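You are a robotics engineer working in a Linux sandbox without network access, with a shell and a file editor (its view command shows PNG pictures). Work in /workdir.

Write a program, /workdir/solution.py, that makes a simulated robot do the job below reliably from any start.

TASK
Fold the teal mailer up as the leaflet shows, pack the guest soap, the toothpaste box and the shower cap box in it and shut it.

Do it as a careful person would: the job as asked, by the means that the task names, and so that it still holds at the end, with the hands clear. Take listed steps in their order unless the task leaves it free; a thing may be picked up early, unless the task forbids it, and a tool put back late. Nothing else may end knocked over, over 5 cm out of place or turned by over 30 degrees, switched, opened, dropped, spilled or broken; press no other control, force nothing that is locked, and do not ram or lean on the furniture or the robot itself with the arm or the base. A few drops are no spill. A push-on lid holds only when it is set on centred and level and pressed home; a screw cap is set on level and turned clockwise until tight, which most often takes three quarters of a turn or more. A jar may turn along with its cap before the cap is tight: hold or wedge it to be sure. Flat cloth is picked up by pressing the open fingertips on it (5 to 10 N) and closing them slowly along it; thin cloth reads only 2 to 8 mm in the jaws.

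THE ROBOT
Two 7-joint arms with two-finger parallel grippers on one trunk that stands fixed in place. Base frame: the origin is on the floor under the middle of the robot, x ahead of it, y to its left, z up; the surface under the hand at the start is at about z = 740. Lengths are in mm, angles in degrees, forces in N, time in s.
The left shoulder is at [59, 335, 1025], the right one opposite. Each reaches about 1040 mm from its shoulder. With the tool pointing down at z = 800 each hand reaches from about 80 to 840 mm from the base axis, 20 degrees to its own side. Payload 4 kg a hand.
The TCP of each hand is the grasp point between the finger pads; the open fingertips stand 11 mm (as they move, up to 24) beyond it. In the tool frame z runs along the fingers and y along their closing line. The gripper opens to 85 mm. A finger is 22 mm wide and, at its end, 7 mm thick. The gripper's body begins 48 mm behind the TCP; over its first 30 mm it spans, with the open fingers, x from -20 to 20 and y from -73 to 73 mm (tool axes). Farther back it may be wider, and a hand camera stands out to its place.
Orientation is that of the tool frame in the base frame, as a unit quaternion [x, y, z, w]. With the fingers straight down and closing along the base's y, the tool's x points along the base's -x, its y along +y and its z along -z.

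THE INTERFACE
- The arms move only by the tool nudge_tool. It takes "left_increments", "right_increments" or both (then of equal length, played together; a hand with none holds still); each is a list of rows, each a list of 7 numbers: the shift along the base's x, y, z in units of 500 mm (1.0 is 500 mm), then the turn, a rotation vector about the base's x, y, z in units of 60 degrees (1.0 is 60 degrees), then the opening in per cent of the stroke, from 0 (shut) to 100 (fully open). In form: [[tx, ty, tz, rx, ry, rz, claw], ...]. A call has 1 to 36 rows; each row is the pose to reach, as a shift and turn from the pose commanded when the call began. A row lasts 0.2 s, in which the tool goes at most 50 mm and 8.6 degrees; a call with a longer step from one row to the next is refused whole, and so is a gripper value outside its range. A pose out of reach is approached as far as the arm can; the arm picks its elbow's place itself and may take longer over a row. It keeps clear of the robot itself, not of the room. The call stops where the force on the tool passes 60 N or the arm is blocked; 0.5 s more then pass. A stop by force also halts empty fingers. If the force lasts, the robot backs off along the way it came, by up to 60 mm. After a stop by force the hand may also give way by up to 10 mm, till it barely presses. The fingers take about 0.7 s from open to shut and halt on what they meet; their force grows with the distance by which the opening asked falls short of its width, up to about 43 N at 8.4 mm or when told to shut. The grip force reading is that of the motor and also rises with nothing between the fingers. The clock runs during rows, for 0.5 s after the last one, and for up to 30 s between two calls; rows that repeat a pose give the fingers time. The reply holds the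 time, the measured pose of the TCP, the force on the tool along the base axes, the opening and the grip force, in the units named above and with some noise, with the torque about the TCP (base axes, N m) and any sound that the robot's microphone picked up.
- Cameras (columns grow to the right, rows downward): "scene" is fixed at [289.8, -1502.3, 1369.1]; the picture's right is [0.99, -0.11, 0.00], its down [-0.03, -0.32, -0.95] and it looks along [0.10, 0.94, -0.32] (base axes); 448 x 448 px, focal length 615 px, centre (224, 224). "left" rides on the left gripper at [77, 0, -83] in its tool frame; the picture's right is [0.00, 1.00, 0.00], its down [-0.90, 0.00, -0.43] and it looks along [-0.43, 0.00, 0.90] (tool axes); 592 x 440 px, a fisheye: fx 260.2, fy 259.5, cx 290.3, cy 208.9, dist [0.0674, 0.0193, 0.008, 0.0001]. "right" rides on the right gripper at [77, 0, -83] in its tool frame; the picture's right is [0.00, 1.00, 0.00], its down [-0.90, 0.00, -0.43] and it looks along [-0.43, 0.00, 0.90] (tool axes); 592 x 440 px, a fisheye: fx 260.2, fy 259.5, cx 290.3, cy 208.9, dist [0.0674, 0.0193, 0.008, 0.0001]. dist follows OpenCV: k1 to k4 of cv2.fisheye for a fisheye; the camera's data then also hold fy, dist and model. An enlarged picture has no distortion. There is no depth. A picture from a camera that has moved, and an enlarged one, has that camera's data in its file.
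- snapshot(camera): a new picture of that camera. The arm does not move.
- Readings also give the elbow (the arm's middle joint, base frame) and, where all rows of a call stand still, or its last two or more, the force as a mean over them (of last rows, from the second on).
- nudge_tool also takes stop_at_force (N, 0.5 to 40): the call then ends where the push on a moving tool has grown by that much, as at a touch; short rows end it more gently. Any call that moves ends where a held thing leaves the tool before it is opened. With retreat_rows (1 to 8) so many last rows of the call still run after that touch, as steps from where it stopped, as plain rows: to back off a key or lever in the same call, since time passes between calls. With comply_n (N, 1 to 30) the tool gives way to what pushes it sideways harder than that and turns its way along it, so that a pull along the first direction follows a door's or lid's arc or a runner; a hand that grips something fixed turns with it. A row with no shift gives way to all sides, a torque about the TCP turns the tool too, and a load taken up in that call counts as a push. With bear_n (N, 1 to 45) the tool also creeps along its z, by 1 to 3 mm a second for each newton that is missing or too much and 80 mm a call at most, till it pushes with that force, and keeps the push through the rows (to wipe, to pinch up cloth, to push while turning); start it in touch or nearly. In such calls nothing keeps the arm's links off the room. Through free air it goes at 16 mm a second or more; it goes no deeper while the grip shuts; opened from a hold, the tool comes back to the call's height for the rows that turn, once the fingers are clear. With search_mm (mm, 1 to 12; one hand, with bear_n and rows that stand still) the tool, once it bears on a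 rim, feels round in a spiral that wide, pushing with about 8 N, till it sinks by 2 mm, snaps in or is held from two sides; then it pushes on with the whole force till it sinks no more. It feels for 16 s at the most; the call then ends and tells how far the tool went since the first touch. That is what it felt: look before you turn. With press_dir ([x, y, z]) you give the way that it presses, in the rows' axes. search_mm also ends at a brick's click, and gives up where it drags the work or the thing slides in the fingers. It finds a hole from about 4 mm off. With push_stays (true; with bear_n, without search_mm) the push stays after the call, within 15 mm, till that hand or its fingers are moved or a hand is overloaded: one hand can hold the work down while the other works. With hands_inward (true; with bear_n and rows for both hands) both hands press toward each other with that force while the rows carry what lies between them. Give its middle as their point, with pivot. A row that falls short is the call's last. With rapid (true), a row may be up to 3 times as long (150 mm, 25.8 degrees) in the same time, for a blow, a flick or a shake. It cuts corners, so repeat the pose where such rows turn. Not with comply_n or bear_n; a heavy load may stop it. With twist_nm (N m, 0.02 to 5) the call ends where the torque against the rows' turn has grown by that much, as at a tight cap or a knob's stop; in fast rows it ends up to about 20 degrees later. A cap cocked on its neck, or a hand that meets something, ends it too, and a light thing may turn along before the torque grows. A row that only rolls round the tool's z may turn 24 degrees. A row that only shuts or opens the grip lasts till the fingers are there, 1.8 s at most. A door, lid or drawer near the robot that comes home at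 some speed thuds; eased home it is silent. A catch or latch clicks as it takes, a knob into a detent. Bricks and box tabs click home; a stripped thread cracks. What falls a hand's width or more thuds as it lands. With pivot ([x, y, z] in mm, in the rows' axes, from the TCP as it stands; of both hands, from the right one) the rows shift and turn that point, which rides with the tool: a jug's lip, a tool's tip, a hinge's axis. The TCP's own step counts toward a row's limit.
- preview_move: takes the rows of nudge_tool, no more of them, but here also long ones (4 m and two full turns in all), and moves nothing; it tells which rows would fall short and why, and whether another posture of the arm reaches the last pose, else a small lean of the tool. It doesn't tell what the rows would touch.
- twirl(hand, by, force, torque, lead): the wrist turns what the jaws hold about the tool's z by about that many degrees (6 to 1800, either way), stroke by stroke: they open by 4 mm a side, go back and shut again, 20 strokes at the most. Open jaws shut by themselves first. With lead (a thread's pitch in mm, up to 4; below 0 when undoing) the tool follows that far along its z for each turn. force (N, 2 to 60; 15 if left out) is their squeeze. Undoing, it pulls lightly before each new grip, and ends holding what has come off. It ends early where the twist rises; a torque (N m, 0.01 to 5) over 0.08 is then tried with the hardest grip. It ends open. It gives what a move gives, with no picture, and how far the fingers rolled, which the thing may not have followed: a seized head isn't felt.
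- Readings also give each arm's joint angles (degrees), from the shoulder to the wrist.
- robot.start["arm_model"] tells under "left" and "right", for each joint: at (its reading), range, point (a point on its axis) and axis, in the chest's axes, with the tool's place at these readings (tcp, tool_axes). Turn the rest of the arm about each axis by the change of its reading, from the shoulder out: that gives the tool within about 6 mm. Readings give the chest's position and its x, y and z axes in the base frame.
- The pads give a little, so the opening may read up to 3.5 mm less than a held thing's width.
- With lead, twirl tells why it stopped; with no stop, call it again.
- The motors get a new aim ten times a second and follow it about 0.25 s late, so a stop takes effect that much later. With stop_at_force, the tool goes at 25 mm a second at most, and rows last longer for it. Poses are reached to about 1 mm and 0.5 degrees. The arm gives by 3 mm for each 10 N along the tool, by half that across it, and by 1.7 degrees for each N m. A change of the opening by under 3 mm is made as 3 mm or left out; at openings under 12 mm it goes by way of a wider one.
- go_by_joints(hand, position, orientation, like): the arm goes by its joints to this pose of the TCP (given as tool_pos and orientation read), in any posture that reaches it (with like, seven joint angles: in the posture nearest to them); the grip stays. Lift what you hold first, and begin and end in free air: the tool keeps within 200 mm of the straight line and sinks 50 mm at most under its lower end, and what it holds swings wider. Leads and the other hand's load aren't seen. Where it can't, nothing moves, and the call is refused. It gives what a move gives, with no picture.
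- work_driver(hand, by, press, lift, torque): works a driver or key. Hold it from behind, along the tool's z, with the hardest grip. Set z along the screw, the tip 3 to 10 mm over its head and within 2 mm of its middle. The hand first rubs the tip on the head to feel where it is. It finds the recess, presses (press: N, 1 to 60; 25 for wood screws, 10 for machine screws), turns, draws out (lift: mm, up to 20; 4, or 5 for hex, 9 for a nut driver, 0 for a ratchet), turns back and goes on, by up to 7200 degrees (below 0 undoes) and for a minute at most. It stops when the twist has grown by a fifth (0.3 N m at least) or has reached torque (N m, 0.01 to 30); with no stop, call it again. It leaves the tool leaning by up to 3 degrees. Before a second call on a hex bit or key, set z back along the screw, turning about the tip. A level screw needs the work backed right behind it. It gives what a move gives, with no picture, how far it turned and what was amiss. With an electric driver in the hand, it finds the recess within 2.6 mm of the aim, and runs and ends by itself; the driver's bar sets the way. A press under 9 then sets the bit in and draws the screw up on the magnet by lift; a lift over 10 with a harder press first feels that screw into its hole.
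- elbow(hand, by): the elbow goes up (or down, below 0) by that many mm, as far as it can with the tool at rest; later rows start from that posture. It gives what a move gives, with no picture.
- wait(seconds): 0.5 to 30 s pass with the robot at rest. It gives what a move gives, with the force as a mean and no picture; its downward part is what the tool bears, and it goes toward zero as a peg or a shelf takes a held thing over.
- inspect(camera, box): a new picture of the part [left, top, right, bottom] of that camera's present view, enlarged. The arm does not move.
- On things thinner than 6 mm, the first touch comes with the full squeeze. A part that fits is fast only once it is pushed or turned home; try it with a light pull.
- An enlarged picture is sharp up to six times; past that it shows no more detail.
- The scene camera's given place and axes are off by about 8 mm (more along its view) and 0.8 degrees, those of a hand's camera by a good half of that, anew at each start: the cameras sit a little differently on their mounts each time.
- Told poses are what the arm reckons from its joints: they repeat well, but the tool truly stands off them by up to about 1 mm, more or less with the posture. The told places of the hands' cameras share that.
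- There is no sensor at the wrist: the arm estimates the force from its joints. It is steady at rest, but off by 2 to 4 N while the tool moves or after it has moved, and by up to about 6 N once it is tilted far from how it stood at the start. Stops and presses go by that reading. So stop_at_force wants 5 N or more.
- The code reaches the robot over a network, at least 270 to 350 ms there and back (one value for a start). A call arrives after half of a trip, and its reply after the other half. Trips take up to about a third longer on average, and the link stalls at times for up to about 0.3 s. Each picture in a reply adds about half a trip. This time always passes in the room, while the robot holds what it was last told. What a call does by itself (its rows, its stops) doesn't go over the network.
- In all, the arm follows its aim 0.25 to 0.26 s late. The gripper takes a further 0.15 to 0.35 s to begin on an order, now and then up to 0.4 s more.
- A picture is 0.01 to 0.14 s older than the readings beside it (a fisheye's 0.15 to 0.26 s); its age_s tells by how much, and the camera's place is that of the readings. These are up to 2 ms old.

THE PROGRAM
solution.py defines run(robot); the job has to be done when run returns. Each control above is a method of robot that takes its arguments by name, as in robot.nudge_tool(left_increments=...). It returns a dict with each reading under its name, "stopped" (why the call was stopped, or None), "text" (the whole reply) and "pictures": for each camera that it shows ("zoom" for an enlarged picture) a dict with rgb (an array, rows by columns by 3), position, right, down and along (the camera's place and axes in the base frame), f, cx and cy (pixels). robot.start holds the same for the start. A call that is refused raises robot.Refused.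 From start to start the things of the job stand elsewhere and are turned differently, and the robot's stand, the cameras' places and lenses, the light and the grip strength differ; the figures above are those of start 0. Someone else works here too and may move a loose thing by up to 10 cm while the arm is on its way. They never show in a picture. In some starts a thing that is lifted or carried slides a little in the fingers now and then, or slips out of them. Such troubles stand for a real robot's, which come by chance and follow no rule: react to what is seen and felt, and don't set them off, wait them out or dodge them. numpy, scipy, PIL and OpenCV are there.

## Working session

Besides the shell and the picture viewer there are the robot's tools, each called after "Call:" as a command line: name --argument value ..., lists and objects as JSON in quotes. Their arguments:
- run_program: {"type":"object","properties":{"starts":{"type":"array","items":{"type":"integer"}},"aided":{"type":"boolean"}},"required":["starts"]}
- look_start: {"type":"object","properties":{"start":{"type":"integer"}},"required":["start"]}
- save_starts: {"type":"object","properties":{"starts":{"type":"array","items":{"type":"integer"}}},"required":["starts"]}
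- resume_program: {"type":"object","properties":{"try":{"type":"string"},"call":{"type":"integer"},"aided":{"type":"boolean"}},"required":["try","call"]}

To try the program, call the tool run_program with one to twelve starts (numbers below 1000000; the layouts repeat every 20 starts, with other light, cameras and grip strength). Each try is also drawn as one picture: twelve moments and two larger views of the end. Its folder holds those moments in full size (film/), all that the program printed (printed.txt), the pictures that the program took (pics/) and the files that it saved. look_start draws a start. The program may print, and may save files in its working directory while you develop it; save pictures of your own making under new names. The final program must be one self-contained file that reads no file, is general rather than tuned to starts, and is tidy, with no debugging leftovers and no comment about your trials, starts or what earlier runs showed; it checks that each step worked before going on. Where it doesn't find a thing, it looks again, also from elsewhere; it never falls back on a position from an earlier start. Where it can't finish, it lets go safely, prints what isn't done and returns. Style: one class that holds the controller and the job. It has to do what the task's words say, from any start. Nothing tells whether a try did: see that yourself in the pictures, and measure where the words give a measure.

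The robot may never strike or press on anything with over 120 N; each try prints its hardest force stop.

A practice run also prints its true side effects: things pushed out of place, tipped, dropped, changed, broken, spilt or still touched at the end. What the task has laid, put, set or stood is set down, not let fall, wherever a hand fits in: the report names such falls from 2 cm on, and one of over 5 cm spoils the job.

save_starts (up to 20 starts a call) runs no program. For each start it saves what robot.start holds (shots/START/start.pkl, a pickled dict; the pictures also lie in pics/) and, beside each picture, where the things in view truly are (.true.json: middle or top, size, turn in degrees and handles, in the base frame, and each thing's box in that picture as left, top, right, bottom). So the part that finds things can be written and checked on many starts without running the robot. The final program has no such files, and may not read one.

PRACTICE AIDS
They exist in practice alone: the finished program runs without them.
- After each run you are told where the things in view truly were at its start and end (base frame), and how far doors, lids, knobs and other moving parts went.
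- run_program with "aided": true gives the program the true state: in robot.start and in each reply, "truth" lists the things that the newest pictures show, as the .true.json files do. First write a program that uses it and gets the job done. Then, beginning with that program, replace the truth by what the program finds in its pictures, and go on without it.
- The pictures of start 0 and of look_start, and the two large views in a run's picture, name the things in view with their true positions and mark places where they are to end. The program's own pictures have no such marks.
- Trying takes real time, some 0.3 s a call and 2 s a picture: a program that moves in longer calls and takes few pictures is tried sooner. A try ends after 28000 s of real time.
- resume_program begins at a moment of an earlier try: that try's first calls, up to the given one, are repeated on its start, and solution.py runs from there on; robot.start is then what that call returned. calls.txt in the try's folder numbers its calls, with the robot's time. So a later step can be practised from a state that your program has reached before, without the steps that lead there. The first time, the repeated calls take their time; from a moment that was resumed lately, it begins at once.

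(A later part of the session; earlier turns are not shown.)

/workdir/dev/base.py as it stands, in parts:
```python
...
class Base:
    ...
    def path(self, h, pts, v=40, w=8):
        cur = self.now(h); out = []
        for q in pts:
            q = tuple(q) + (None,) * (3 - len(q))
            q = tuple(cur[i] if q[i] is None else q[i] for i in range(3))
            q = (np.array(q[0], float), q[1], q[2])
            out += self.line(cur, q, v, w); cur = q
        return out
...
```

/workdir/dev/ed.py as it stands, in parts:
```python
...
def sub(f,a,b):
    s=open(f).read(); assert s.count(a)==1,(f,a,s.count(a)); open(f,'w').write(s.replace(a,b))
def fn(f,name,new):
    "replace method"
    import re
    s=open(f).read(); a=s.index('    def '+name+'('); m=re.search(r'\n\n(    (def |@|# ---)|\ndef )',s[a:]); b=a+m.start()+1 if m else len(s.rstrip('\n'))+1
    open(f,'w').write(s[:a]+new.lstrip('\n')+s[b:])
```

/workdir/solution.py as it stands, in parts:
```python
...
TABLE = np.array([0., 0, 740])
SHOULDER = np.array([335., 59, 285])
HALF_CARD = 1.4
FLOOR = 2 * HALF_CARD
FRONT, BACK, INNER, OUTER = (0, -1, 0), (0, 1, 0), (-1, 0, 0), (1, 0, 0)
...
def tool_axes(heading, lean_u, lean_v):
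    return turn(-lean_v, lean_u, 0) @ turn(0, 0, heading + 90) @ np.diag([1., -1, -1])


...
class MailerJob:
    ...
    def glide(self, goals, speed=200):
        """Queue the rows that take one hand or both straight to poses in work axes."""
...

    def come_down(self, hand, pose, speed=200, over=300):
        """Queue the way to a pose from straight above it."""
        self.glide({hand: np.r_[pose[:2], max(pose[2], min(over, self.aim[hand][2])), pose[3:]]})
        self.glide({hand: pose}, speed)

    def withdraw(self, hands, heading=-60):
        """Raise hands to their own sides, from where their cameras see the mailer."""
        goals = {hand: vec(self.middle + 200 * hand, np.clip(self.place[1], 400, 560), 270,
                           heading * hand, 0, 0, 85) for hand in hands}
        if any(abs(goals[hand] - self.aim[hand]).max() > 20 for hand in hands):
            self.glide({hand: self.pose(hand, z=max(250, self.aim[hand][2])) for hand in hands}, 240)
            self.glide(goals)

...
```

```bash
cd /workdir && cat src/c_sight.py; cat dev/wrap.py
```

```text
    # ---------------------------------------------------------------- seeing

    @staticmethod
    def sort_colours(hand, picture):
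        """A hand camera's picture as masks of table, card and items, with the camera's data."""
        rgb = cv2.GaussianBlur(np.float32(picture['rgb']), (0, 0), .7)
        red, green, blue = np.log(rgb + 12).transpose(2, 0, 1)
        a, b = red - green, green - blue
        teal = (a < -.25) & (b - a > .27) & (b > -.2)
        wood = (a > .15) & (b > .2) & (abs(a - b) < .3) & (rgb[..., 0] > 60)
        if wood.sum() < 2000:
            raise RuntimeError('the table is not in view')
        a, b, light = (layer - np.median(layer[wood]) for layer in (a, b, green))
        table = (a > -.2) & (a + b > -.33) & (abs(a - b) < .22) & (light > -1.3)
        colours = {SOAP: (a - b > .28) & (a > -.15), CAP: (b - a > .45) & (b > .25),
                   PASTE: (a + b < -.38) & (abs(a - b) < .25) & (light > -1.15) & ~teal}
        votes = {'mailer': np.float32(teal) - table}
        known = np.float32(table | teal | colours[SOAP] | colours[CAP])
        for name, mask in colours.items():
            mask = cv2.morphologyEx(np.uint8(mask), cv2.MORPH_CLOSE, disc(2))
            votes[name] = np.where(cv2.morphologyEx(mask, cv2.MORPH_OPEN, disc(1)), 1, -known)
        depth = np.where(teal, .5 - distance_to(~teal), distance_to(teal) - .5)
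        return {'hand': hand, 'lens': picture, 'table': table, 'votes': votes,
                'outside': cv2.GaussianBlur(depth, (0, 0), .8), 'to_table': distance_to(table),
                'origin': TO_BASE.T @ (picture['position'] - TABLE),
                'axes': TO_BASE.T @ np.transpose([picture[k] for k in ('right', 'down', 'along')])}

    def view(self, hand):
        self.send()
        name = HANDS[hand]
        return self.sort_colours(hand, self.robot.snapshot(camera=name)['pictures'][name])

    def project(self, view, points):
        mount, lens = self.mounts[view['hand']], view['lens']
        rays = ((points - view['origin']) @ view['axes'] - mount[:3]) @ turn(*mount[3:])
        off = np.hypot(rays[..., :1], rays[..., 1:2]) + 1e-9
        angle = np.minimum(np.arctan2(off, rays[..., 2:]), 1.5)
        bent = angle * np.polyval([*lens['dist'][::-1], 1], angle ** 2)
        return rays[..., :2] / off * bent * [lens['f'], lens['fy']] + [lens['cx'], lens['cy']]

    def from_above(self, view, layer, z=0):
        """A layer of a view, laid on the grid of the table."""
        pixels = self.project(view, np.dstack([GRID, np.full(GRID.shape[:2], z)]))
        return cv2.remap(np.float32(layer), np.float32(pixels), None, cv2.INTER_LINEAR)

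    @staticmethod
    def paint(shape, polygons):
        mask = np.zeros(shape[:2], np.uint8)
        for polygon in polygons:
            cv2.fillPoly(mask, [np.int32(np.round(polygon * 16))], 1, shift=4)
        return mask

    def footprint(self, faces):
        return self.paint(GRID.shape, [(face[:, :2] - GRID[0, 0]) / CELL for face in faces])

    def silhouette(self, view, faces):
        pixels = self.project(view, np.vstack(faces))
        ends = np.cumsum([len(face) for face in faces])[:-1]
        return self.paint(view['table'].shape, np.split(pixels, ends))

    def agreement(self, views, name, faces):
        """The pixels of a thing's colour that these faces cover, less those that show no such thing."""
        masks = [self.silhouette(view, faces) for view in views]
        return sum(cv2.mean(view['votes'][name], mask)[0] * cv2.countNonZero(mask)
                   for view, mask in zip(views, masks))

    @staticmethod
    def climb(score, values, steps, halvings):
        best = score(values)
        for level in range(halvings + 1):
            for _ in range(12):
                before = best
                for step in np.vstack([np.diag(steps), -np.diag(steps)]) / 2 ** level:
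                    trial = score(values + step)
                    if trial > best:
                        values, best = values + step, trial
                if best == before:
                    break
        return values, best

    @staticmethod
    def mailer_faces(place, fold):
        spin = turn(0, 0, place[2])
        return [PANELS[name][2] @ (spin @ axes).T + spin @ shift + [place[0], place[1], 0]
                for name, (axes, shift) in panel_frames(fold).items()]

    def rim(self, view, gate):
        """The outline points that this view shows against the table, and their offset to the seen face."""
        faces = self.mailer_faces(self.place, self.fold)
        normals = np.vstack([np.tile(turn(0, 0, self.place[2]) @ axes[:, 2], (len(face), 1))
                             for face, (axes, _) in zip(faces, panel_frames(self.fold).values())])
        points = np.vstack(faces)
        offsets = HALF_CARD * normals * np.sign(((view['origin'] - points) * normals).sum(1))[:, None]
        body = cv2.morphologyEx(self.silhouette(view, faces), cv2.MORPH_CLOSE, disc(3))
        pixels = self.project(view, points).T[::-1]
        inner = map_coordinates(cv2.erode(body, disc(2)), pixels, order=0, cval=1)
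        outside = map_coordinates(view['outside'], pixels, order=1, cval=99)
        to_table = map_coordinates(view['to_table'], pixels, order=1, cval=99)
        chosen = (inner == 0) & (abs(outside) < gate) & (to_table < 4 + np.maximum(0, -outside))
        return chosen, offsets[chosen]

    def refine(self, views, creases=(), calibrate=False):
        """Fit the mailer's outline: its place, these creases and, at will, the cameras' mounts."""
        def errors(values):
            self.place = values[1:4].copy()
            self.fold.update(zip(creases, values[4:]))
            if calibrate:
                self.mounts = dict(zip(HANDS, values[-12:].reshape(2, 6).copy()))
            points = np.vstack(self.mailer_faces(self.place, self.fold))
            off = np.concatenate([
                map_coordinates(view['outside'], self.project(view, points[chosen] + offsets).T[::-1],
                                order=1, mode='nearest', output=float)
                for view, (chosen, offsets) in zip(views, rims)]) - values[0]
            return np.r_[off / (1 + (off / gate * 3) ** 2) ** .25, (values - prior) / spread]

        prior = np.r_[0, self.place, [self.fold[name] for name in creases], [0] * 12 * calibrate]
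        spread = np.r_[.3, 10, 10, 5, [10] * len(creases), [4, 4, 4, .5, .5, .5] * 2 * calibrate]
        values = prior
        for gate in (16, 8, 4, 2.5) if calibrate else (6, 3):
            rims = [self.rim(view, gate) for view in views]
            values = least_squares(errors, values, x_scale=spread, max_nfev=12).x
            errors(values)
        return sum(chosen.sum() for chosen, _ in rims)

    def misfit(self, views):
        """The share of the mailer's silhouette by which it differs from what is seen."""
        wrong = area = 0
        for view in views:
            mask = self.silhouette(view, self.mailer_faces(self.place, self.fold))
            votes, away = view['votes']['mailer'], distance_to(mask)
            wrong += ((votes < 0) & (cv2.erode(mask, disc(3)) > 0)).sum()
            wrong += ((votes > 0) & (away > 3) & (away < 30)).sum()
            area += ((votes > 0) & (mask > 0)).sum()
        return wrong / max(area, 1) if area > 1500 else 1.

    def track(self, views, ranges):
        """Find the mailer near where it was, and the angle of each given crease within its range."""
        def score(values):
            faces = self.mailer_faces(values, {**self.fold, **dict(zip(ranges, values[3:]))})
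            return self.agreement(views, 'mailer', faces) - abs(values - expected)[3:].sum()

        values = expected = np.r_[self.place, [self.fold[name] for name in ranges]]
        for steps in ([16, 16, 6] + [0] * len(ranges), [4, 4, 2] + [6] * len(ranges)):
            for k, (low, high) in enumerate(ranges.values(), 3):
                values = max((np.r_[values[:k], angle, values[k + 1:]]
                              for angle in (values[k], *range(low, high + 1, 8))), key=score)
            values, _ = self.climb(score, values, steps, 2)
        self.place = values[:3]
        self.fold.update(zip(ranges, values[3:]))
        return self.refine(views, list(ranges)) > 25 and self.misfit(views) < .1

    def find_blank(self, views):
        """Search the whole table for the flat blank."""
        votes = np.clip(sum(self.from_above(view, view['votes']['mailer']) for view in views), -1, 1)
        half, best = 300 // CELL, []
        for angle in range(-180, 180, 4):
            faces = self.mailer_faces(vec(0, 0, angle), {})
            shape = self.paint((2 * half + 1,) * 2, [face[:, :2] / CELL + half for face in faces])
            match = cv2.matchTemplate(np.pad(votes, half), np.float32(shape), cv2.TM_CCORR)
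            _, score, _, (column, row) = cv2.minMaxLoc(match)
            best.append((score, *GRID[row, column], angle))
        self.place = vec(*max(best)[1:])

    @staticmethod
    def item_faces(place, size, floor=0):
        ring = vec((-1, -1), (1, -1), (1, 1), (-1, 1)) * size[:2] / 2
        low, high = (placed(place, np.c_[ring, [z] * 4]) for z in (floor, floor + size[2]))
        return [high] + [vec(low[k - 1], low[k], high[k], high[k - 1]) for k in range(4)]

    def fit_item(self, views, name, place, size, floor):
        """Fit an item near a guess: the score, how well its colour fills its top (up to 1), its place."""
        def score(at):
            faces = self.item_faces(at, size, floor)
            return self.agreement(views, name, faces) + self.agreement(views, name, faces[:1]) / 2

        place, best = self.climb(score, place, [4, 4, 6], 3)
        top = self.item_faces(place, size, floor)[:1]
        return best, max(cv2.mean(view['votes'][name], self.silhouette(view, top))[0] for view in views), place

    def find_item(self, views, name, floor=0):
        """An item's place and its size as it lies, or None if these views don't show it."""
        length, width, height = SIZES[name]
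        votes = sum(self.from_above(view, view['votes'][name], floor + height) for view in views)
        blobs = cv2.morphologyEx(np.uint8(votes > .3), cv2.MORPH_CLOSE, disc(1))
        count, labels, stats, _ = cv2.connectedComponentsWithStats(cv2.morphologyEx(blobs, cv2.MORPH_OPEN, disc(1)))
        shaded = cv2.dilate(self.footprint(self.mailer_faces(self.place, {})[:1]), disc(5))
        found, best = None, .4
        for label in range(1, count):
            if not .3 < stats[label, cv2.CC_STAT_AREA] * CELL ** 2 / (length * width) < 2.8:
                continue
            blob = labels == label
            apart = (votes < .1 * shaded)[abs(distance_to(blob) - 5) < 2.5].mean()
            if apart < .6:
                continue
            middle, sides, angle = cv2.minAreaRect(np.float32(GRID[blob]))
            guess, fits = vec(*middle, angle + 90 * (sides[0] < sides[1])), []
            for size, trust in (((length, width, height), 1), ((length, height, width), .92)):
                score, share, place = self.fit_item(views, name, guess, size, floor)
                fits.append((score * trust, share * apart, place, size))
            _, share, place, size = max(fits, key=lambda fit: fit[0])
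            if share > best:
                found, best = (place, size), share
        return found

    def map_table(self, views):
        """Find the table's near edge, its free top and how far the room behind the mailer goes."""
        table = np.uint8(sum(self.from_above(view, view['table']) > .5 for view in views) > 0)
        table = cv2.morphologyEx(table, cv2.MORPH_OPEN, disc(2))
        blank = cv2.dilate(self.footprint(self.mailer_faces(self.place, {})), disc(3))
        columns = np.nonzero((abs(GRID[0, :, 0]) < 430) & table.any(0))[0]
        rows = table.argmax(0)[columns]
        bare = blank[:, columns].cumsum(0)[rows, range(len(rows))] == 0
        if bare.sum() < 30:
            raise RuntimeError("the table's edge is not in view")
        self.edge = np.median(GRID[rows[bare], 0, 1])
        things = [face for item in self.items.values() for face in self.item_faces(*item)]
        top = table | blank | cv2.dilate(self.footprint(things), disc(3))
        depth = GRID[..., 1] - self.edge
        self.free = (cv2.morphologyEx(top, cv2.MORPH_CLOSE, disc(6)) > 0) & (depth > 0)
        ends = GRID[self.free & (abs(depth - 150) < CELL)][:, 0]
        self.middle = float(np.clip(ends.min() + 480, 30, 80))
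        behind = ~self.free & (depth > 200) & (abs(GRID[..., 0] - self.middle) < 320)
        self.far = GRID[behind][:, 1].min(initial=GRID[-1, 0, 1])

    def survey(self):
        """Look at the table from several sides, which also tells how the cameras sit on the hands."""
        views = []
        for spread in (0, 70):
            for u, v, z, heading in ((190, 420, 320, 170), (200, 520, 300, 80), (180, 590, 300, 0),
                                     (140, 480, 270, -70)):
                self.glide({hand: vec((u + spread) * hand, v, z, heading * hand, 0, 0, 85)
                            for hand in HANDS})
                views += [self.view(hand) for hand in HANDS]
            self.views = views = views[-8:]
            self.find_blank(views)
            seen = self.refine(views, calibrate=True) > 300 and self.misfit(views) < .05
            found = {name: self.find_item(views, name) for name in SIZES}
            self.items.update({name: item for name, item in found.items() if item})
            if seen and len(self.items) == len(SIZES):
                self.map_table(views)
                return True
        return False

    def look(self, ranges=None):
        """Find the mailer again with the free hands' cameras, if need be from other sides."""
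        hands = [hand for hand in HANDS if hand not in self.holds]
        place, fold, ranges, self.views = self.place, self.fold, ranges or {}, []
        for heading in (-60, 0, -120):
            self.withdraw(hands, heading)
            self.views += [self.view(hand) for hand in hands]
            self.fold = dict(fold)
            if self.track(self.views, ranges):
                return
            self.place, self.fold = place, fold
            ranges = {**{name: (0, 120) for name in PANELS if name != 'base'}, **ranges}
        raise RuntimeError('the mailer does not look as expected')


import pickle, time, traceback, builtins
from PIL import Image
_log = open('log.txt', 'w')
def print(*a): _log.write(' '.join(map(str, a)) + '\n'); _log.flush()
def fmt(v, d=0): return '(' + ','.join('%.*f' % (d, x) for x in v) + ')'
TN = {'front wall': 'front', 'back wall': 'back', 'lid': 'lid', 'tuck flap': 'flap'}
for _s, _n in ((1, 'right'), (-1, 'left')):
    for _a, _b in (('front ear', 'front_ear'), ('back ear', 'back_ear'), ('outer wall', 'outer'), ('wall top', 'top'), ('inner wall', 'inner'), ('lid wing', 'wing')): TN[_n+' '+_a] = (_b, _s)
def short(k): return k if isinstance(k, str) else ''.join(w[0] for w in k[0].split('_')) + '+-'[k[1] < 0]
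class Halt(BaseException): pass
class Spy:
    def __init__(s, r): s.r = r; s.start = r.start; s.Refused = r.Refused; s.n = CALL0; s.T = {}; s.t0 = time.time()
    def __getattr__(s, name):
        def call(**k):
            s.n += 1
            if s.n > CALL0+700 or time.time()-s.t0 > 3000: raise Halt('cap')
            o = getattr(s.r, name)(**k)
            if o.get('time', 0) > s.start['time']+TCAP: raise Halt('time cap')
            if name != 'snapshot': s.T = {}
            for t in o.get('truth') or []: s.T[t['name']] = t
            if name == 'nudge_tool':
                for l in o['text'].split('\n'):
                    if l.strip() and not l.startswith(('left_', 'right_', 'time', 'chest', 'left joints', 'right joints', 'hardest', 'stops so')): print('   !%d' % s.n, l[:150])
                for h in ('left', 'right'):
                    if h+'_increments' not in k: continue
                    q = np.array(o[h+'_joint angles']); e = o[h+'_elbow']; f = np.linalg.norm(o[h+'_wrist_force'])
                    if e[2] < 1130 or abs(e[1]) > 540 or (abs(q) > vec(165, 120, 165, 142, 165, 114, 168)).any() or q[5] < 8: print('   ?%d' % s.n, h, 'elbow', fmt(e), 'q', fmt(q))
                    if f > 30: print('   ?%d' % s.n, h, 'force', fmt(o[h+'_wrist_force']))
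            return o
        return call
KEEP = ('mounts', 'place', 'fold', 'items', 'edge', 'free', 'far', 'middle', 'holds', 'sent', 'aim', 'clicks')
class Dev(MailerJob):
    def state(self): return {k: getattr(self, k) for k in KEEP}
    def view(self, hand):
        v = super().view(hand); n = 'p%03d' % self.robot.n
        pickle.dump(dict(hand=hand, pic=dict(v['lens']), truth=self.robot.T, state={k: x for k, x in self.state().items() if k != 'free'}), open(n+'.pkl', 'wb')); return v
    def true(self):
        T = self.robot.T; out = ''
        if 'teal mailer' in T:
            m = T['teal mailer']; d = self.place - vec(-m['centre'][1], m['centre'][0], m['yaw']+90); d[2] = wrap(d[2])
            out += ' err' + fmt(d, 1) + (' tilt%s' % m['tilt'] if m['tilt'] else '')
        for n, k in TN.items():
            t = T.get('teal mailer '+n)
            if t and not (abs(t['now']-self.fold[k]) < 4 and (min(abs(t['now']), abs(t['now']-90)) < 7 or abs(t['now']-41) < 4)) and not (k[0] == 'front_ear' and t['now'] < 0) and not (k == 'front' and abs(t['now']-90) < 2): out += ' %s=%.0f/%.0f' % (short(k), t['now'], self.fold[k])
        return out
    def say(self, tag):
        self.send(); o = self.reading
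        print('  ', tag, '#%d' % self.robot.n, *['%s%s F%s w%.0f g%.0f' % (n[0].upper(), fmt(turn(0, 0, -self.place[2]) @ (self.measured(h, 0)[:3]-[*self.place[:2], 0])*[self.side(h), 1, 1]), fmt(o[n+'_wrist_force']), o[n+'_width'], o[n+'_grip_force']) for h, n in HANDS.items() if self.aim[h][2] < 245], self.true())
    def track(self, views, ranges):
        ok = super().track(views, ranges); print('  look #%d' % self.robot.n, '' if ok else 'FAILED', fmt(self.place), 'mis%.3f' % self.misfit(views), self.true()); return ok
    def find_item(self, views, name, floor=0):
        f = super().find_item(views, name, floor); t = self.robot.T.get(name); out = 'None'
        if f:
            out = fmt(f[0]) + ('' if f[1] == SIZES[name] else ' ON SIDE')
            if t: d = f[0]-vec(-t['centre'][1], t['centre'][0], t['yaw']+90); d[2] = wrap(2*d[2])/2; out += ' err'+fmt(d, 1)+' z%.0f/%.0f' % (t['centre'][2]-749, floor) + (' tilt%s' % t['tilt'] if t.get('tilt') else '')
        print('  item #%d' % self.robot.n, name.split()[-2 if name != SOAP else -1], out); return f
    def survey(self):
        t = time.process_time(); ok = super().survey()
        print('  survey', ok, fmt(self.place), self.true(), 'mis%.3f' % self.misfit(self.views), 'edge', self.edge, 'far', self.far, 'mid', self.middle, 'cpu%.0f' % (time.process_time()-t)); return ok
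    def attempt(self, what, *a, **k):
        self.k = getattr(self, 'k', -1) + 1
        if self.k < FIRST: return True
        if self.k > LAST: raise Halt('last')
        self.send(); pickle.dump((self.robot.n, self.state()), open('state%d.pkl' % self.k, 'wb'))
        print('STEP', self.k, what, '#%d t=%.0f real=%.0f' % (self.robot.n, self.reading['time'], time.time()-self.robot.t0)); return super().attempt(what, *a, **k)
def run(robot):
    j = Dev(Spy(robot))
    if STATE:
        import zlib, base64
        j.views = [None]; j.__dict__.update(pickle.loads(zlib.decompress(base64.b64decode(STATE)))[1])
    try: j.run()
    except Halt as e: print('HALT', e)
    except Exception: print(traceback.format_exc())
    print('END #%d t=%.0f real=%.0f' % (j.robot.n, j.reading['time'], time.time()-j.robot.t0), time.strftime('%H:%M:%S'))
```

```bash
cd /workdir && cat dev/ed.py && cat dev/mk && cat dev/lg && grep -n "^39 \|^ 39\|^39" runs/033_start13*/calls.txt | head -3 | cut -c1-300; ls runs | tail -5
```

```text
A,B,C,D,W=['/workdir/'+f for f in('src/a_head.py','src/b_motion.py','src/c_sight.py','src/d_job.py','dev/wrap.py')]
def sub(f,a,b):
    s=open(f).read(); assert s.count(a)==1,(f,a,s.count(a)); open(f,'w').write(s.replace(a,b))
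def fn(f,name,new):
    "replace method"
    import re
    s=open(f).read(); a=s.index('    def '+name+'('); m=re.search(r'\n\n(    (def |@|# ---)|\ndef )',s[a:]); b=a+m.start()+1 if m else len(s.rstrip('\n'))+1
    open(f,'w').write(s[:a]+new.lstrip('\n')+s[b:])
#!/usr/bin/env python3
"""dev/mk final | dev/mk [last=N] [from=RUN:STEP] [say=1] [cap=S]; lines '#> tag' in src become self.say(tag) with say=1"""
import sys,glob,re,pickle,zlib,base64,os
os.chdir('/workdir'); o=dict(a.split('=') for a in sys.argv[1:] if '=' in a)
s=''.join(open(f).read() for f in sorted(glob.glob('src/*.py')))
clean=re.sub(r' *#> .*\n','',s); open('dev/main.py','w').write(clean)
if 'final' in sys.argv: open('solution.py','w').write(clean); sys.exit()
s=re.sub(r'#> (.*)\n',r"self.say('\1')\n",s) if o.get('say') else clean
st,first,n='',0,0
if 'from' in o:
    r,first=o['from'].split(':'); d=glob.glob(f'runs/{r}*')[0]; b=open(f'{d}/state{first}.pkl','rb').read(); n=pickle.loads(b)[0]; st=base64.b64encode(zlib.compress(b)).decode(); print('resume',d,'call',n)
open('solution.py','w').write(s+f"\nSTATE={st!r}; FIRST={first}; LAST={o.get('last',99)}; CALL0={n}; TCAP={o.get('cap',1300)}\n"+open('dev/wrap.py').read())
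#!/bin/sh
# dev/lg START [first step] [last step] [n]: log of the newest run of that start
cd /workdir; d=$(ls -d runs/*_start$1 | tail -1); echo "== $d $(date +%H:%M)"
awk -v a=${2:-0} -v b=${3:-99} '/^STEP/{k=$2} k>=a&&k<=b' $d/log.txt | grep -v 'stopped in row.*left the tool' | sed -E 's/ mis0.00[0-9]//; s/  +/ /g; s/-0([,)])/0\1/g; /^ (look|item|survey)/!s/ err\([^)]*\)//' | head -${4:-60} | cut -c1-170
39:39 75.5 s nudge_tool
032_start9
033_start13
033_start16
033_start6
033_start9
```

```bash
cd /workdir && cat > /tmp/e.py <<'EOF'
import sys; sys.path.insert(0,'dev')
from ed import *
sub(B,'''    @staticmethod
    def ease(hand, pose):
        """How far a nearly upright pose lies inside the arm's reach and the wrist's range."""
        wrist = pose[:3] - 325 * tool_axes(*pose[3:6])[:, 2]
        reach = np.linalg.norm(wrist - SHOULDER * [hand, 1, 1])
        bearing = np.degrees(np.arctan2(SHOULDER[0] - hand * wrist[0], wrist[1] - SHOULDER[1]))
        return min(reach - 265, 722 - reach, 150 - abs(hand * pose[3] - bearing))
''','''    @staticmethod
    def arm(hand, pose):
        """The way from the shoulder to the wrist."""
        return pose[:3] - 325 * tool_axes(*pose[3:6])[:, 2] - SHOULDER * [hand, 1, 1]

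    def ease(self, hand, pose):
        """How far a nearly upright pose lies inside the arm's reach and the wrist's range."""
        arm = self.arm(hand, pose)
        reach, bearing = np.linalg.norm(arm), np.degrees(np.arctan2(-hand * arm[0], arm[1]))
        return min(reach - 265, REACH - reach - 8, 150 - abs(hand * pose[3] - bearing))

    def above(self, hand, pose, z):
        """A pose raised to a height, and drawn in as far as the arm's reach asks."""
        pose = np.r_[pose[:2], max(pose[2], z), pose[3:]]
        arm = self.arm(hand, pose)
        pose[:2] -= arm[:2] * max(0, 1 - np.sqrt(REACH ** 2 - arm[2] ** 2) / np.hypot(*arm[:2]))
        return pose
''')
sub(A,"SHOULDER = np.array([335., 59, 285])\n","SHOULDER = np.array([335., 59, 285])\nREACH = 730\n")
fn(B,'come_down','''
    def come_down(self, hand, pose, speed=200, over=300):
        """Queue the way to a pose from above it."""
        height = min(over, self.aim[hand][2])
        for z in sorted({height, min(height, pose[2] + 50)}, reverse=True):
            self.glide({hand: self.above(hand, pose, z)})
        self.glide({hand: pose}, speed)
''')
sub(B,"self.glide({hand: self.pose(hand, z=max(250, self.aim[hand][2])) for hand in hands}, 240)","self.glide({hand: self.above(hand, self.aim[hand], 250) for hand in hands}, 240)")
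EOF
python3 /tmp/e.py && dev/mk say=1 && python3 -c "import ast;ast.parse(open('solution.py').read())"
```

```text
(no output)
```

Call:
run_program --starts '[6,9,13,16]' --aided true

```text
start 6: the program ran to its end; ended at 657 s after 215 calls; force stops 0; side effects: toothpaste box was let fall 4 cm into its place; picture: runs/034_start6/film.png
truly, at the start (base frame, mm): teal mailer middle [435.0, 88.0, 741.0], turned -110.0 degrees; guest soap middle [442.0, 446.0, 749.0], turned -168.0 degrees; teal mailer inside top [438.0, 86.0, 743.0], turned -110.0 degrees; toothpaste box middle [534.0, -264.0, 749.0], turned -159.0 degrees; shower cap box middle [396.0, 343.0, 748.0], turned 79.0 degrees; teal mailer right outer wall middle [390.0, -34.0, 741.0], turned to -0.0 degrees (shut 90.0, open 0.0); teal mailer right wall top middle [378.0, -67.0, 741.0], turned to 0.0 degrees (shut 90.0, open 0.0); teal mailer right front ear middle [314.0, 5.0, 741.0], turned to -0.0 degrees (shut 90.0, open 0.0); teal mailer right inner wall middle [366.0, -99.0, 741.0], turned to 0.0 degrees (shut 90.0, open 0.0); teal mailer right back ear middle [473.0, -53.0, 741.0], turned to 0.0 degrees (shut 90.0, open 0.0); teal mailer front wall middle [354.0, 117.0, 741.0], turned to 0.0 degrees (shut 90.0, open 0.0); teal mailer left inner wall middle [504.0, 274.0, 741.0], turned to 0.0 degrees (shut 90.0, open 0.0); teal mailer back wall middle [516.0, 58.0, 741.0], turned to -0.0 degrees (shut 90.0, open 0.0); teal mailer left wall top middle [492.0, 242.0, 741.0], turned to 0.0 degrees (shut 90.0, open 0.0); teal mailer right lid wing middle [557.0, -75.0, 741.0], turned to 0.0 degrees (shut 90.0, open 0.0); teal mailer left front ear middle [397.0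, 228.0, 741.0], turned to -0.0 degrees (shut 90.0, open 0.0)
truly, at the end (base frame, mm): teal mailer right wall top middle [473.0, 71.0, 804.0], turned to 91.4 degrees (shut 90.0, open 0.0); teal mailer left wall top middle [483.0, -119.0, 805.0], turned to 90.3 degrees (shut 90.0, open 0.0); teal mailer right outer wall middle [473.0, 74.0, 773.0], turned to 89.6 degrees (shut 90.0, open 0.0); teal mailer right lid wing middle [473.0, 59.0, 779.0], turned to 99.5 degrees (shut 90.0, open 0.0); teal mailer right inner wall middle [474.0, 67.0, 773.0], turned to 87.9 degrees (shut 90.0, open 0.0); teal mailer left outer wall middle [483.0, -122.0, 773.0], turned to 89.6 degrees (shut 90.0, open 0.0); teal mailer left lid wing middle [481.0, -107.0, 779.0], turned to 99.0 degrees (shut 90.0, open 0.0); teal mailer left inner wall middle [483.0, -115.0, 774.0], turned to 89.1 degrees (shut 90.0, open 0.0); teal mailer lid middle [478.0, -24.0, 802.0], turned to 91.3 degrees (shut 90.0, open 0.0); teal mailer back wall middle [424.0, -27.0, 773.0], turned to 91.2 degrees (shut 90.0, open 0.0); teal mailer front wall middle [533.0, -21.0, 773.0], turned to 89.2 degrees (shut 90.0, open 0.0)
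truly, parts that move: teal mailer right outer wall turns from 90 (shut) to 0 (open) degrees: -0 at the start, -0 to 90.5 on the way, 89.6 at the end; teal mailer right wall top turns from 90 (shut) to 0 (open) degrees: 0 at the start, -0.2 to 97.4 on the way, 91.4 at the end; teal mailer right front ear turns from 90 (shut) to 0 (open) degrees: -0 at the start, -26.6 to 159.7 on the way, 89.5 at the end; teal mailer right inner wall turns from 90 (shut) to 0 (open) degrees: 0 at the start, -0.2 to 108.6 on the way, 87.9 at the end; teal mailer right back ear turns from 90 (shut) to 0 (open) degrees: 0 at the start, -1.1 to 164.9 on the way, 89.5 at the end; teal mailer front wall turns from 90 (shut) to 0 (open) degrees: 0 at the start, -4.3 to 146.1 on the way, 89.2 at the end; teal mailer left inner wall turns from 90 (shut) to 0 (open) degrees: 0 at the start, 0 to 111.2 on the way, 89.1 at the end; teal mailer back wall turns from 90 (shut) to 0 (open) degrees: -0 at the start, -1 to 91.2 on the way, 91.2 at the end

start 9: the program ran to its end; ended at 414 s after 159 calls; force stops 0; side effects: none; picture: runs/034_start9/film.png
truly, at the start (base frame, mm): teal mailer middle [401.0, -63.0, 741.0], turned -121.0 degrees; guest soap middle [548.0, 254.0, 749.0], turned 45.0 degrees; teal mailer inside top [404.0, -65.0, 743.0], turned -121.0 degrees; toothpaste box middle [441.0, -486.0, 749.0], turned -68.0 degrees; shower cap box middle [309.0, 205.0, 748.0], turned -104.0 degrees; teal mailer left front ear middle [390.0, 82.0, 741.0], turned to -0.0 degrees (shut 90.0, open 0.0); teal mailer left inner wall middle [504.0, 107.0, 741.0], turned to 0.0 degrees (shut 90.0, open 0.0); teal mailer left wall top middle [486.0, 78.0, 741.0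], turned to 0.0 degrees (shut 90.0, open 0.0); teal mailer right back ear middle [412.0, -209.0, 741.0], turned to 0.0 degrees (shut 90.0, open 0.0); teal mailer left outer wall middle [468.0, 48.0, 741.0], turned to -0.0 degrees (shut 90.0, open 0.0); teal mailer right outer wall middle [333.0, -175.0, 741.0], turned to -0.0 degrees (shut 90.0, open 0.0); teal mailer right lid wing middle [490.0, -246.0, 741.0], turned to 0.0 degrees (shut 90.0, open 0.0); teal mailer back wall middle [475.0, -108.0, 741.0], turned to -0.0 degrees (shut 90.0, open 0.0); teal mailer right wall top middle [315.0, -204.0, 741.0], turned to 0.0 degrees (shut 90.0, open 0.0); teal mailer right inner wall middle [298.0, -234.0, 741.0], turned to 0.0 degrees (shut 90.0, open 0.0); teal mailer lid middle [547.0, -152.0, 741.0], turned to -0.0 degrees (shut 90.0, open 0.0)
truly, at the end (base frame, mm): teal mailer middle [300.0, -24.0, 766.0], turned -88.0 degrees; guest soap middle [557.0, 352.0, 749.0], turned 0.0 degrees; teal mailer inside top [304.0, -24.0, 766.0], turned -88.0 degrees; toothpaste box middle [441.0, -486.0, 749.0], turned -68.0 degrees; shower cap box middle [562.0, 452.0, 748.0], turned -1.0 degrees; teal mailer right inner wall middle [307.0, -223.0, 766.0], turned to -0.1 degrees (shut 90.0, open 0.0); teal mailer right wall top middle [305.0, -189.0, 766.0], turned to 0.1 degrees (shut 90.0, open 0.0); teal mailer left inner wall middle [293.0, 175.0, 766.0], turned to -0.1 degrees (shut 90.0, open 0.0); teal mailer left wall top middle [294.0, 141.0, 766.0], turned to 0.2 degrees (shut 90.0, open 0.0); teal mailer right outer wall middle [304.0, -154.0, 766.0], turned to -0.0 degrees (shut 90.0, open 0.0); teal mailer left outer wall middle [295.0, 106.0, 766.0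], turned to 0.1 degrees (shut 90.0, open 0.0); teal mailer right front ear middle [228.0, -145.0, 804.0], turned to 0.1 degrees (shut 90.0, open 0.0); teal mailer left back ear middle [374.0, 98.0, 742.0], turned to -0.1 degrees (shut 90.0, open 0.0); teal mailer left front ear middle [220.0, 92.0, 804.0], turned to 0.0 degrees (shut 90.0, open 0.0); teal mailer right back ear middle [383.0, -140.0, 742.0], turned to -0.0 degrees (shut 90.0, open 0.0); teal mailer left lid wing middle [461.0, 92.0, 742.0], turned to -0.0 degrees (shut 90.0, open 0.0)
truly, parts that move: teal mailer left front ear turns from 90 (shut) to 0 (open) degrees: -0 at the start, -0 to -0 on the way, 0 at the end; teal mailer left inner wall turns from 90 (shut) to 0 (open) degrees: 0 at the start, -0.1 to 0 on the way, -0.1 at the end; teal mailer left wall top turns from 90 (shut) to 0 (open) degrees: 0 at the start, -0.1 to 0.3 on the way, 0.2 at the end; teal mailer right back ear turns from 90 (shut) to 0 (open) degrees: 0 at the start, 0 to 0.1 on the way, -0 at the end; teal mailer left outer wall turns from 90 (shut) to 0 (open) degrees: -0 at the start, -0 to 0.7 on the way, 0.1 at the end; teal mailer right outer wall turns from 90 (shut) to 0 (open) degrees: -0 at the start, -0 to 0.2 on the way, -0 at the end; teal mailer right lid wing turns from 90 (shut) to 0 (open) degrees: 0 at the start, 0 to 0.1 on the way, 0 at the end; teal mailer back wall turns from 90 (shut) to 0 (open) degrees: -0 at the start, -0.7 to 48 on the way, 27 at the end

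start 13: the program ran to its end; ended at 128 s after 68 calls; force stops 0; side effects: none; picture: runs/034_start13/film.png
truly, at the start (base frame, mm): teal mailer middle [622.0, 151.0, 741.0], turned 133.0 degrees; guest soap middle [556.0, 440.0, 749.0], turned 161.0 degrees; teal mailer inside top [619.0, 148.0, 743.0], turned 133.0 degrees; toothpaste box middle [467.0, -282.0, 749.0], turned -172.0 degrees; shower cap box middle [736.0, 379.0, 748.0], turned 71.0 degrees; teal mailer right inner wall middle [486.0, 296.0, 741.0], turned to 0.0 degrees (shut 90.0, open 0.0); teal mailer tuck flap middle [438.0, -21.0, 741.0], turned to -0.0 degrees (shut 90.0, open 0.0); teal mailer right wall top middle [509.0, 271.0, 741.0], turned to 0.0 degrees (shut 90.0, open 0.0); teal mailer right outer wall middle [533.0, 246.0, 741.0], turned to -0.0 degrees (shut 90.0, open 0.0); teal mailer right back ear middle [479.0, 180.0, 741.0], turned to 0.0 degrees (shut 90.0, open 0.0); teal mailer lid middle [497.0, 34.0, 741.0], turned to -0.0 degrees (shut 90.0, open 0.0); teal mailer right lid wing middle [422.0, 115.0, 741.0], turned to 0.0 degrees (shut 90.0, open 0.0); teal mailer right front ear middle [602.0, 295.0, 741.0], turned to -0.0 degrees (shut 90.0, open 0.0); teal mailer left lid wing middle [572.0, -46.0, 741.0], turned to 0.0 degrees (shut 90.0, open 0.0); teal mailer back wall middle [559.0, 92.0, 741.0], turned to -0.0 degrees (shut 90.0, open 0.0); teal mailer front wall middle [684.0, 209.0, 741.0], turned to 0.0 degrees (shut 90.0, open 0.0)
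truly, at the end (base frame, mm): teal mailer middle [368.0, 16.0, 742.0], turned -132.0 degrees; guest soap middle [556.0, 440.0, 749.0], turned 161.0 degrees; teal mailer inside top [371.0, 14.0, 743.0], turned -132.0 degrees; toothpaste box middle [562.0, -408.0, 749.0], turned -180.0 degrees; shower cap box middle [736.0, 379.0, 748.0], turned 71.0 degrees; teal mailer left inner wall middle [501.0, 164.0, 742.0], turned to 0.0 degrees (shut 90.0, open 0.0); teal mailer tuck flap middle [554.0, -152.0, 742.0], turned to 0.0 degrees (shut 90.0, open 0.0); teal mailer left wall top middle [478.0, 139.0, 742.0], turned to 0.2 degrees (shut 90.0, open 0.0); teal mailer left outer wall middle [455.0, 113.0, 742.0], turned to -0.0 degrees (shut 90.0, open 0.0); teal mailer left back ear middle [510.0, 48.0, 742.0], turned to 0.1 degrees (shut 90.0, open 0.0); teal mailer lid middle [494.0, -98.0, 742.0], turned to 0.0 degrees (shut 90.0, open 0.0); teal mailer right lid wing middle [420.0, -180.0, 742.0], turned to 0.0 degrees (shut 90.0, open 0.0); teal mailer left front ear middle [385.0, 161.0, 742.0], turned to 0.0 degrees (shut 90.0, open 0.0); teal mailer left lid wing middle [568.0, -16.0, 742.0], turned to 0.0 degrees (shut 90.0, open 0.0); teal mailer back wall middle [432.0, -41.0, 742.0], turned to 0.0 degrees (shut 90.0, open 0.0); teal mailer right back ear middle [351.0, -129.0, 742.0], turned to 0.0 degrees (shut 90.0, open 0.0)
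truly, parts that move: teal mailer right inner wall turns from 90 (shut) to 0 (open) degrees: 0 at the start, 0 to 0 on the way, 0 at the end; teal mailer tuck flap turns from 90 (shut) to 0 (open) degrees: -0 at the start, -0 to -0 on the way, 0 at the end; teal mailer right wall top turns from 90 (shut) to 0 (open) degrees: 0 at the start, 0 to 0 on the way, 0 at the end; teal mailer right outer wall turns from 90 (shut) to 0 (open) degrees: -0 at the start, -0.9 to -0 on the way, -0.9 at the end; teal mailer right back ear turns from 90 (shut) to 0 (open) degrees: 0 at the start, 0 to 0 on the way, 0 at the end; teal mailer lid turns from 90 (shut) to 0 (open) degrees: -0 at the start, -0 to -0 on the way, 0 at the end; teal mailer right lid wing turns from 90 (shut) to 0 (open) degrees: 0 at the start, 0 to 0 on the way, 0 at the end; teal mailer right front ear turns from 90 (shut) to 0 (open) degrees: -0 at the start, -0 to -0 on the way, 0 at the end

start 16: the program ran to its end; ended at 221 s after 87 calls; force stops 0; side effects: none; picture: runs/034_start16/film.png
truly, at the start (base frame, mm): teal mailer middle [564.0, -80.0, 741.0], turned -85.0 degrees; guest soap middle [512.0, 222.0, 749.0], turned 129.0 degrees; teal mailer inside top [568.0, -79.0, 743.0], turned -85.0 degrees; toothpaste box middle [547.0, -421.0, 749.0], turned 103.0 degrees; shower cap box middle [728.0, 238.0, 748.0], turned 96.0 degrees; teal mailer right front ear middle [489.0, -205.0, 741.0], turned to -0.0 degrees (shut 90.0, open 0.0); teal mailer right outer wall middle [574.0, -209.0, 741.0], turned to -0.0 degrees (shut 90.0, open 0.0); teal mailer right wall top middle [577.0, -244.0, 741.0], turned to 0.0 degrees (shut 90.0, open 0.0); teal mailer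 front wall middle [478.0, -86.0, 741.0], turned to 0.0 degrees (shut 90.0, open 0.0); teal mailer right inner wall middle [580.0, -278.0, 741.0], turned to 0.0 degrees (shut 90.0, open 0.0); teal mailer right back ear middle [658.0, -191.0, 741.0], turned to 0.0 degrees (shut 90.0, open 0.0); teal mailer left inner wall middle [548.0, 119.0, 741.0], turned to 0.0 degrees (shut 90.0, open 0.0); teal mailer back wall middle [650.0, -73.0, 741.0], turned to -0.0 degrees (shut 90.0, open 0.0); teal mailer left wall top middle [551.0, 85.0, 741.0], turned to 0.0 degrees (shut 90.0, open 0.0); teal mailer left outer wall middle [554.0, 50.0, 741.0], turned to -0.0 degrees (shut 90.0, open 0.0); teal mailer left front ear middle [470.0, 32.0, 741.0], turned to -0.0 degrees (shut 90.0, open 0.0)
truly, at the end (base frame, mm): teal mailer middle [506.0, 8.0, 742.0], turned -6.0 degrees; guest soap middle [563.0, 353.0, 749.0], turned 179.0 degrees; teal mailer inside top [506.0, 12.0, 743.0], turned -6.0 degrees; toothpaste box middle [547.0, -421.0, 749.0], turned 103.0 degrees; shower cap box middle [561.0, 452.0, 748.0], turned 0.0 degrees; teal mailer tuck flap middle [518.0, 127.0, 927.0], turned to 1.3 degrees (shut 90.0, open 0.0); teal mailer lid middle [516.0, 101.0, 851.0], turned to 1.1 degrees (shut 90.0, open 0.0); teal mailer left lid wing middle [406.0, 113.0, 851.0], turned to 0.0 degrees (shut 90.0, open 0.0); teal mailer right lid wing middle [625.0, 90.0, 851.0], turned to 0.1 degrees (shut 90.0, open 0.0); teal mailer back wall middle [513.0, 73.0, 771.0], turned to 69.7 degrees (shut 90.0, open 0.0); teal mailer left back ear middle [394.0, 85.0, 770.0], turned to -1.0 degrees (shut 90.0, open 0.0); teal mailer right back ear middle [631.0, 61.0, 770.0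], turned to -1.0 degrees (shut 90.0, open 0.0); teal mailer front wall middle [497.0, -77.0, 742.0], turned to 0.3 degrees (shut 90.0, open 0.0); teal mailer right front ear middle [616.0, -88.0, 742.0], turned to 0.0 degrees (shut 90.0, open 0.0); teal mailer left outer wall middle [377.0, 21.0, 741.0], turned to -0.0 degrees (shut 90.0, open 0.0); teal mailer left front ear middle [379.0, -64.0, 742.0], turned to 1.0 degrees (shut 90.0, open 0.0)
truly, parts that move: teal mailer right front ear turns from 90 (shut) to 0 (open) degrees: -0 at the start, -0 to -0 on the way, 0 at the end; teal mailer right outer wall turns from 90 (shut) to 0 (open) degrees: -0 at the start, -0 to -0 on the way, 0 at the end; teal mailer right wall top turns from 90 (shut) to 0 (open) degrees: 0 at the start, -0.3 to 0 on the way, -0.1 at the end; teal mailer front wall turns from 90 (shut) to 0 (open) degrees: 0 at the start, -3.7 to 0.5 on the way, 0.3 at the end; teal mailer right inner wall turns from 90 (shut) to 0 (open) degrees: 0 at the start, -0.3 to 0.2 on the way, 0.1 at the end; teal mailer right back ear turns from 90 (shut) to 0 (open) degrees: 0 at the start, -1 to 0 on the way, -1 at the end; teal mailer left inner wall turns from 90 (shut) to 0 (open) degrees: 0 at the start, 0 to 0.5 on the way, 0.5 at the end; teal mailer back wall turns from 90 (shut) to 0 (open) degrees: -0 at the start, -0.7 to 78 on the way, 69.7 at the end
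```

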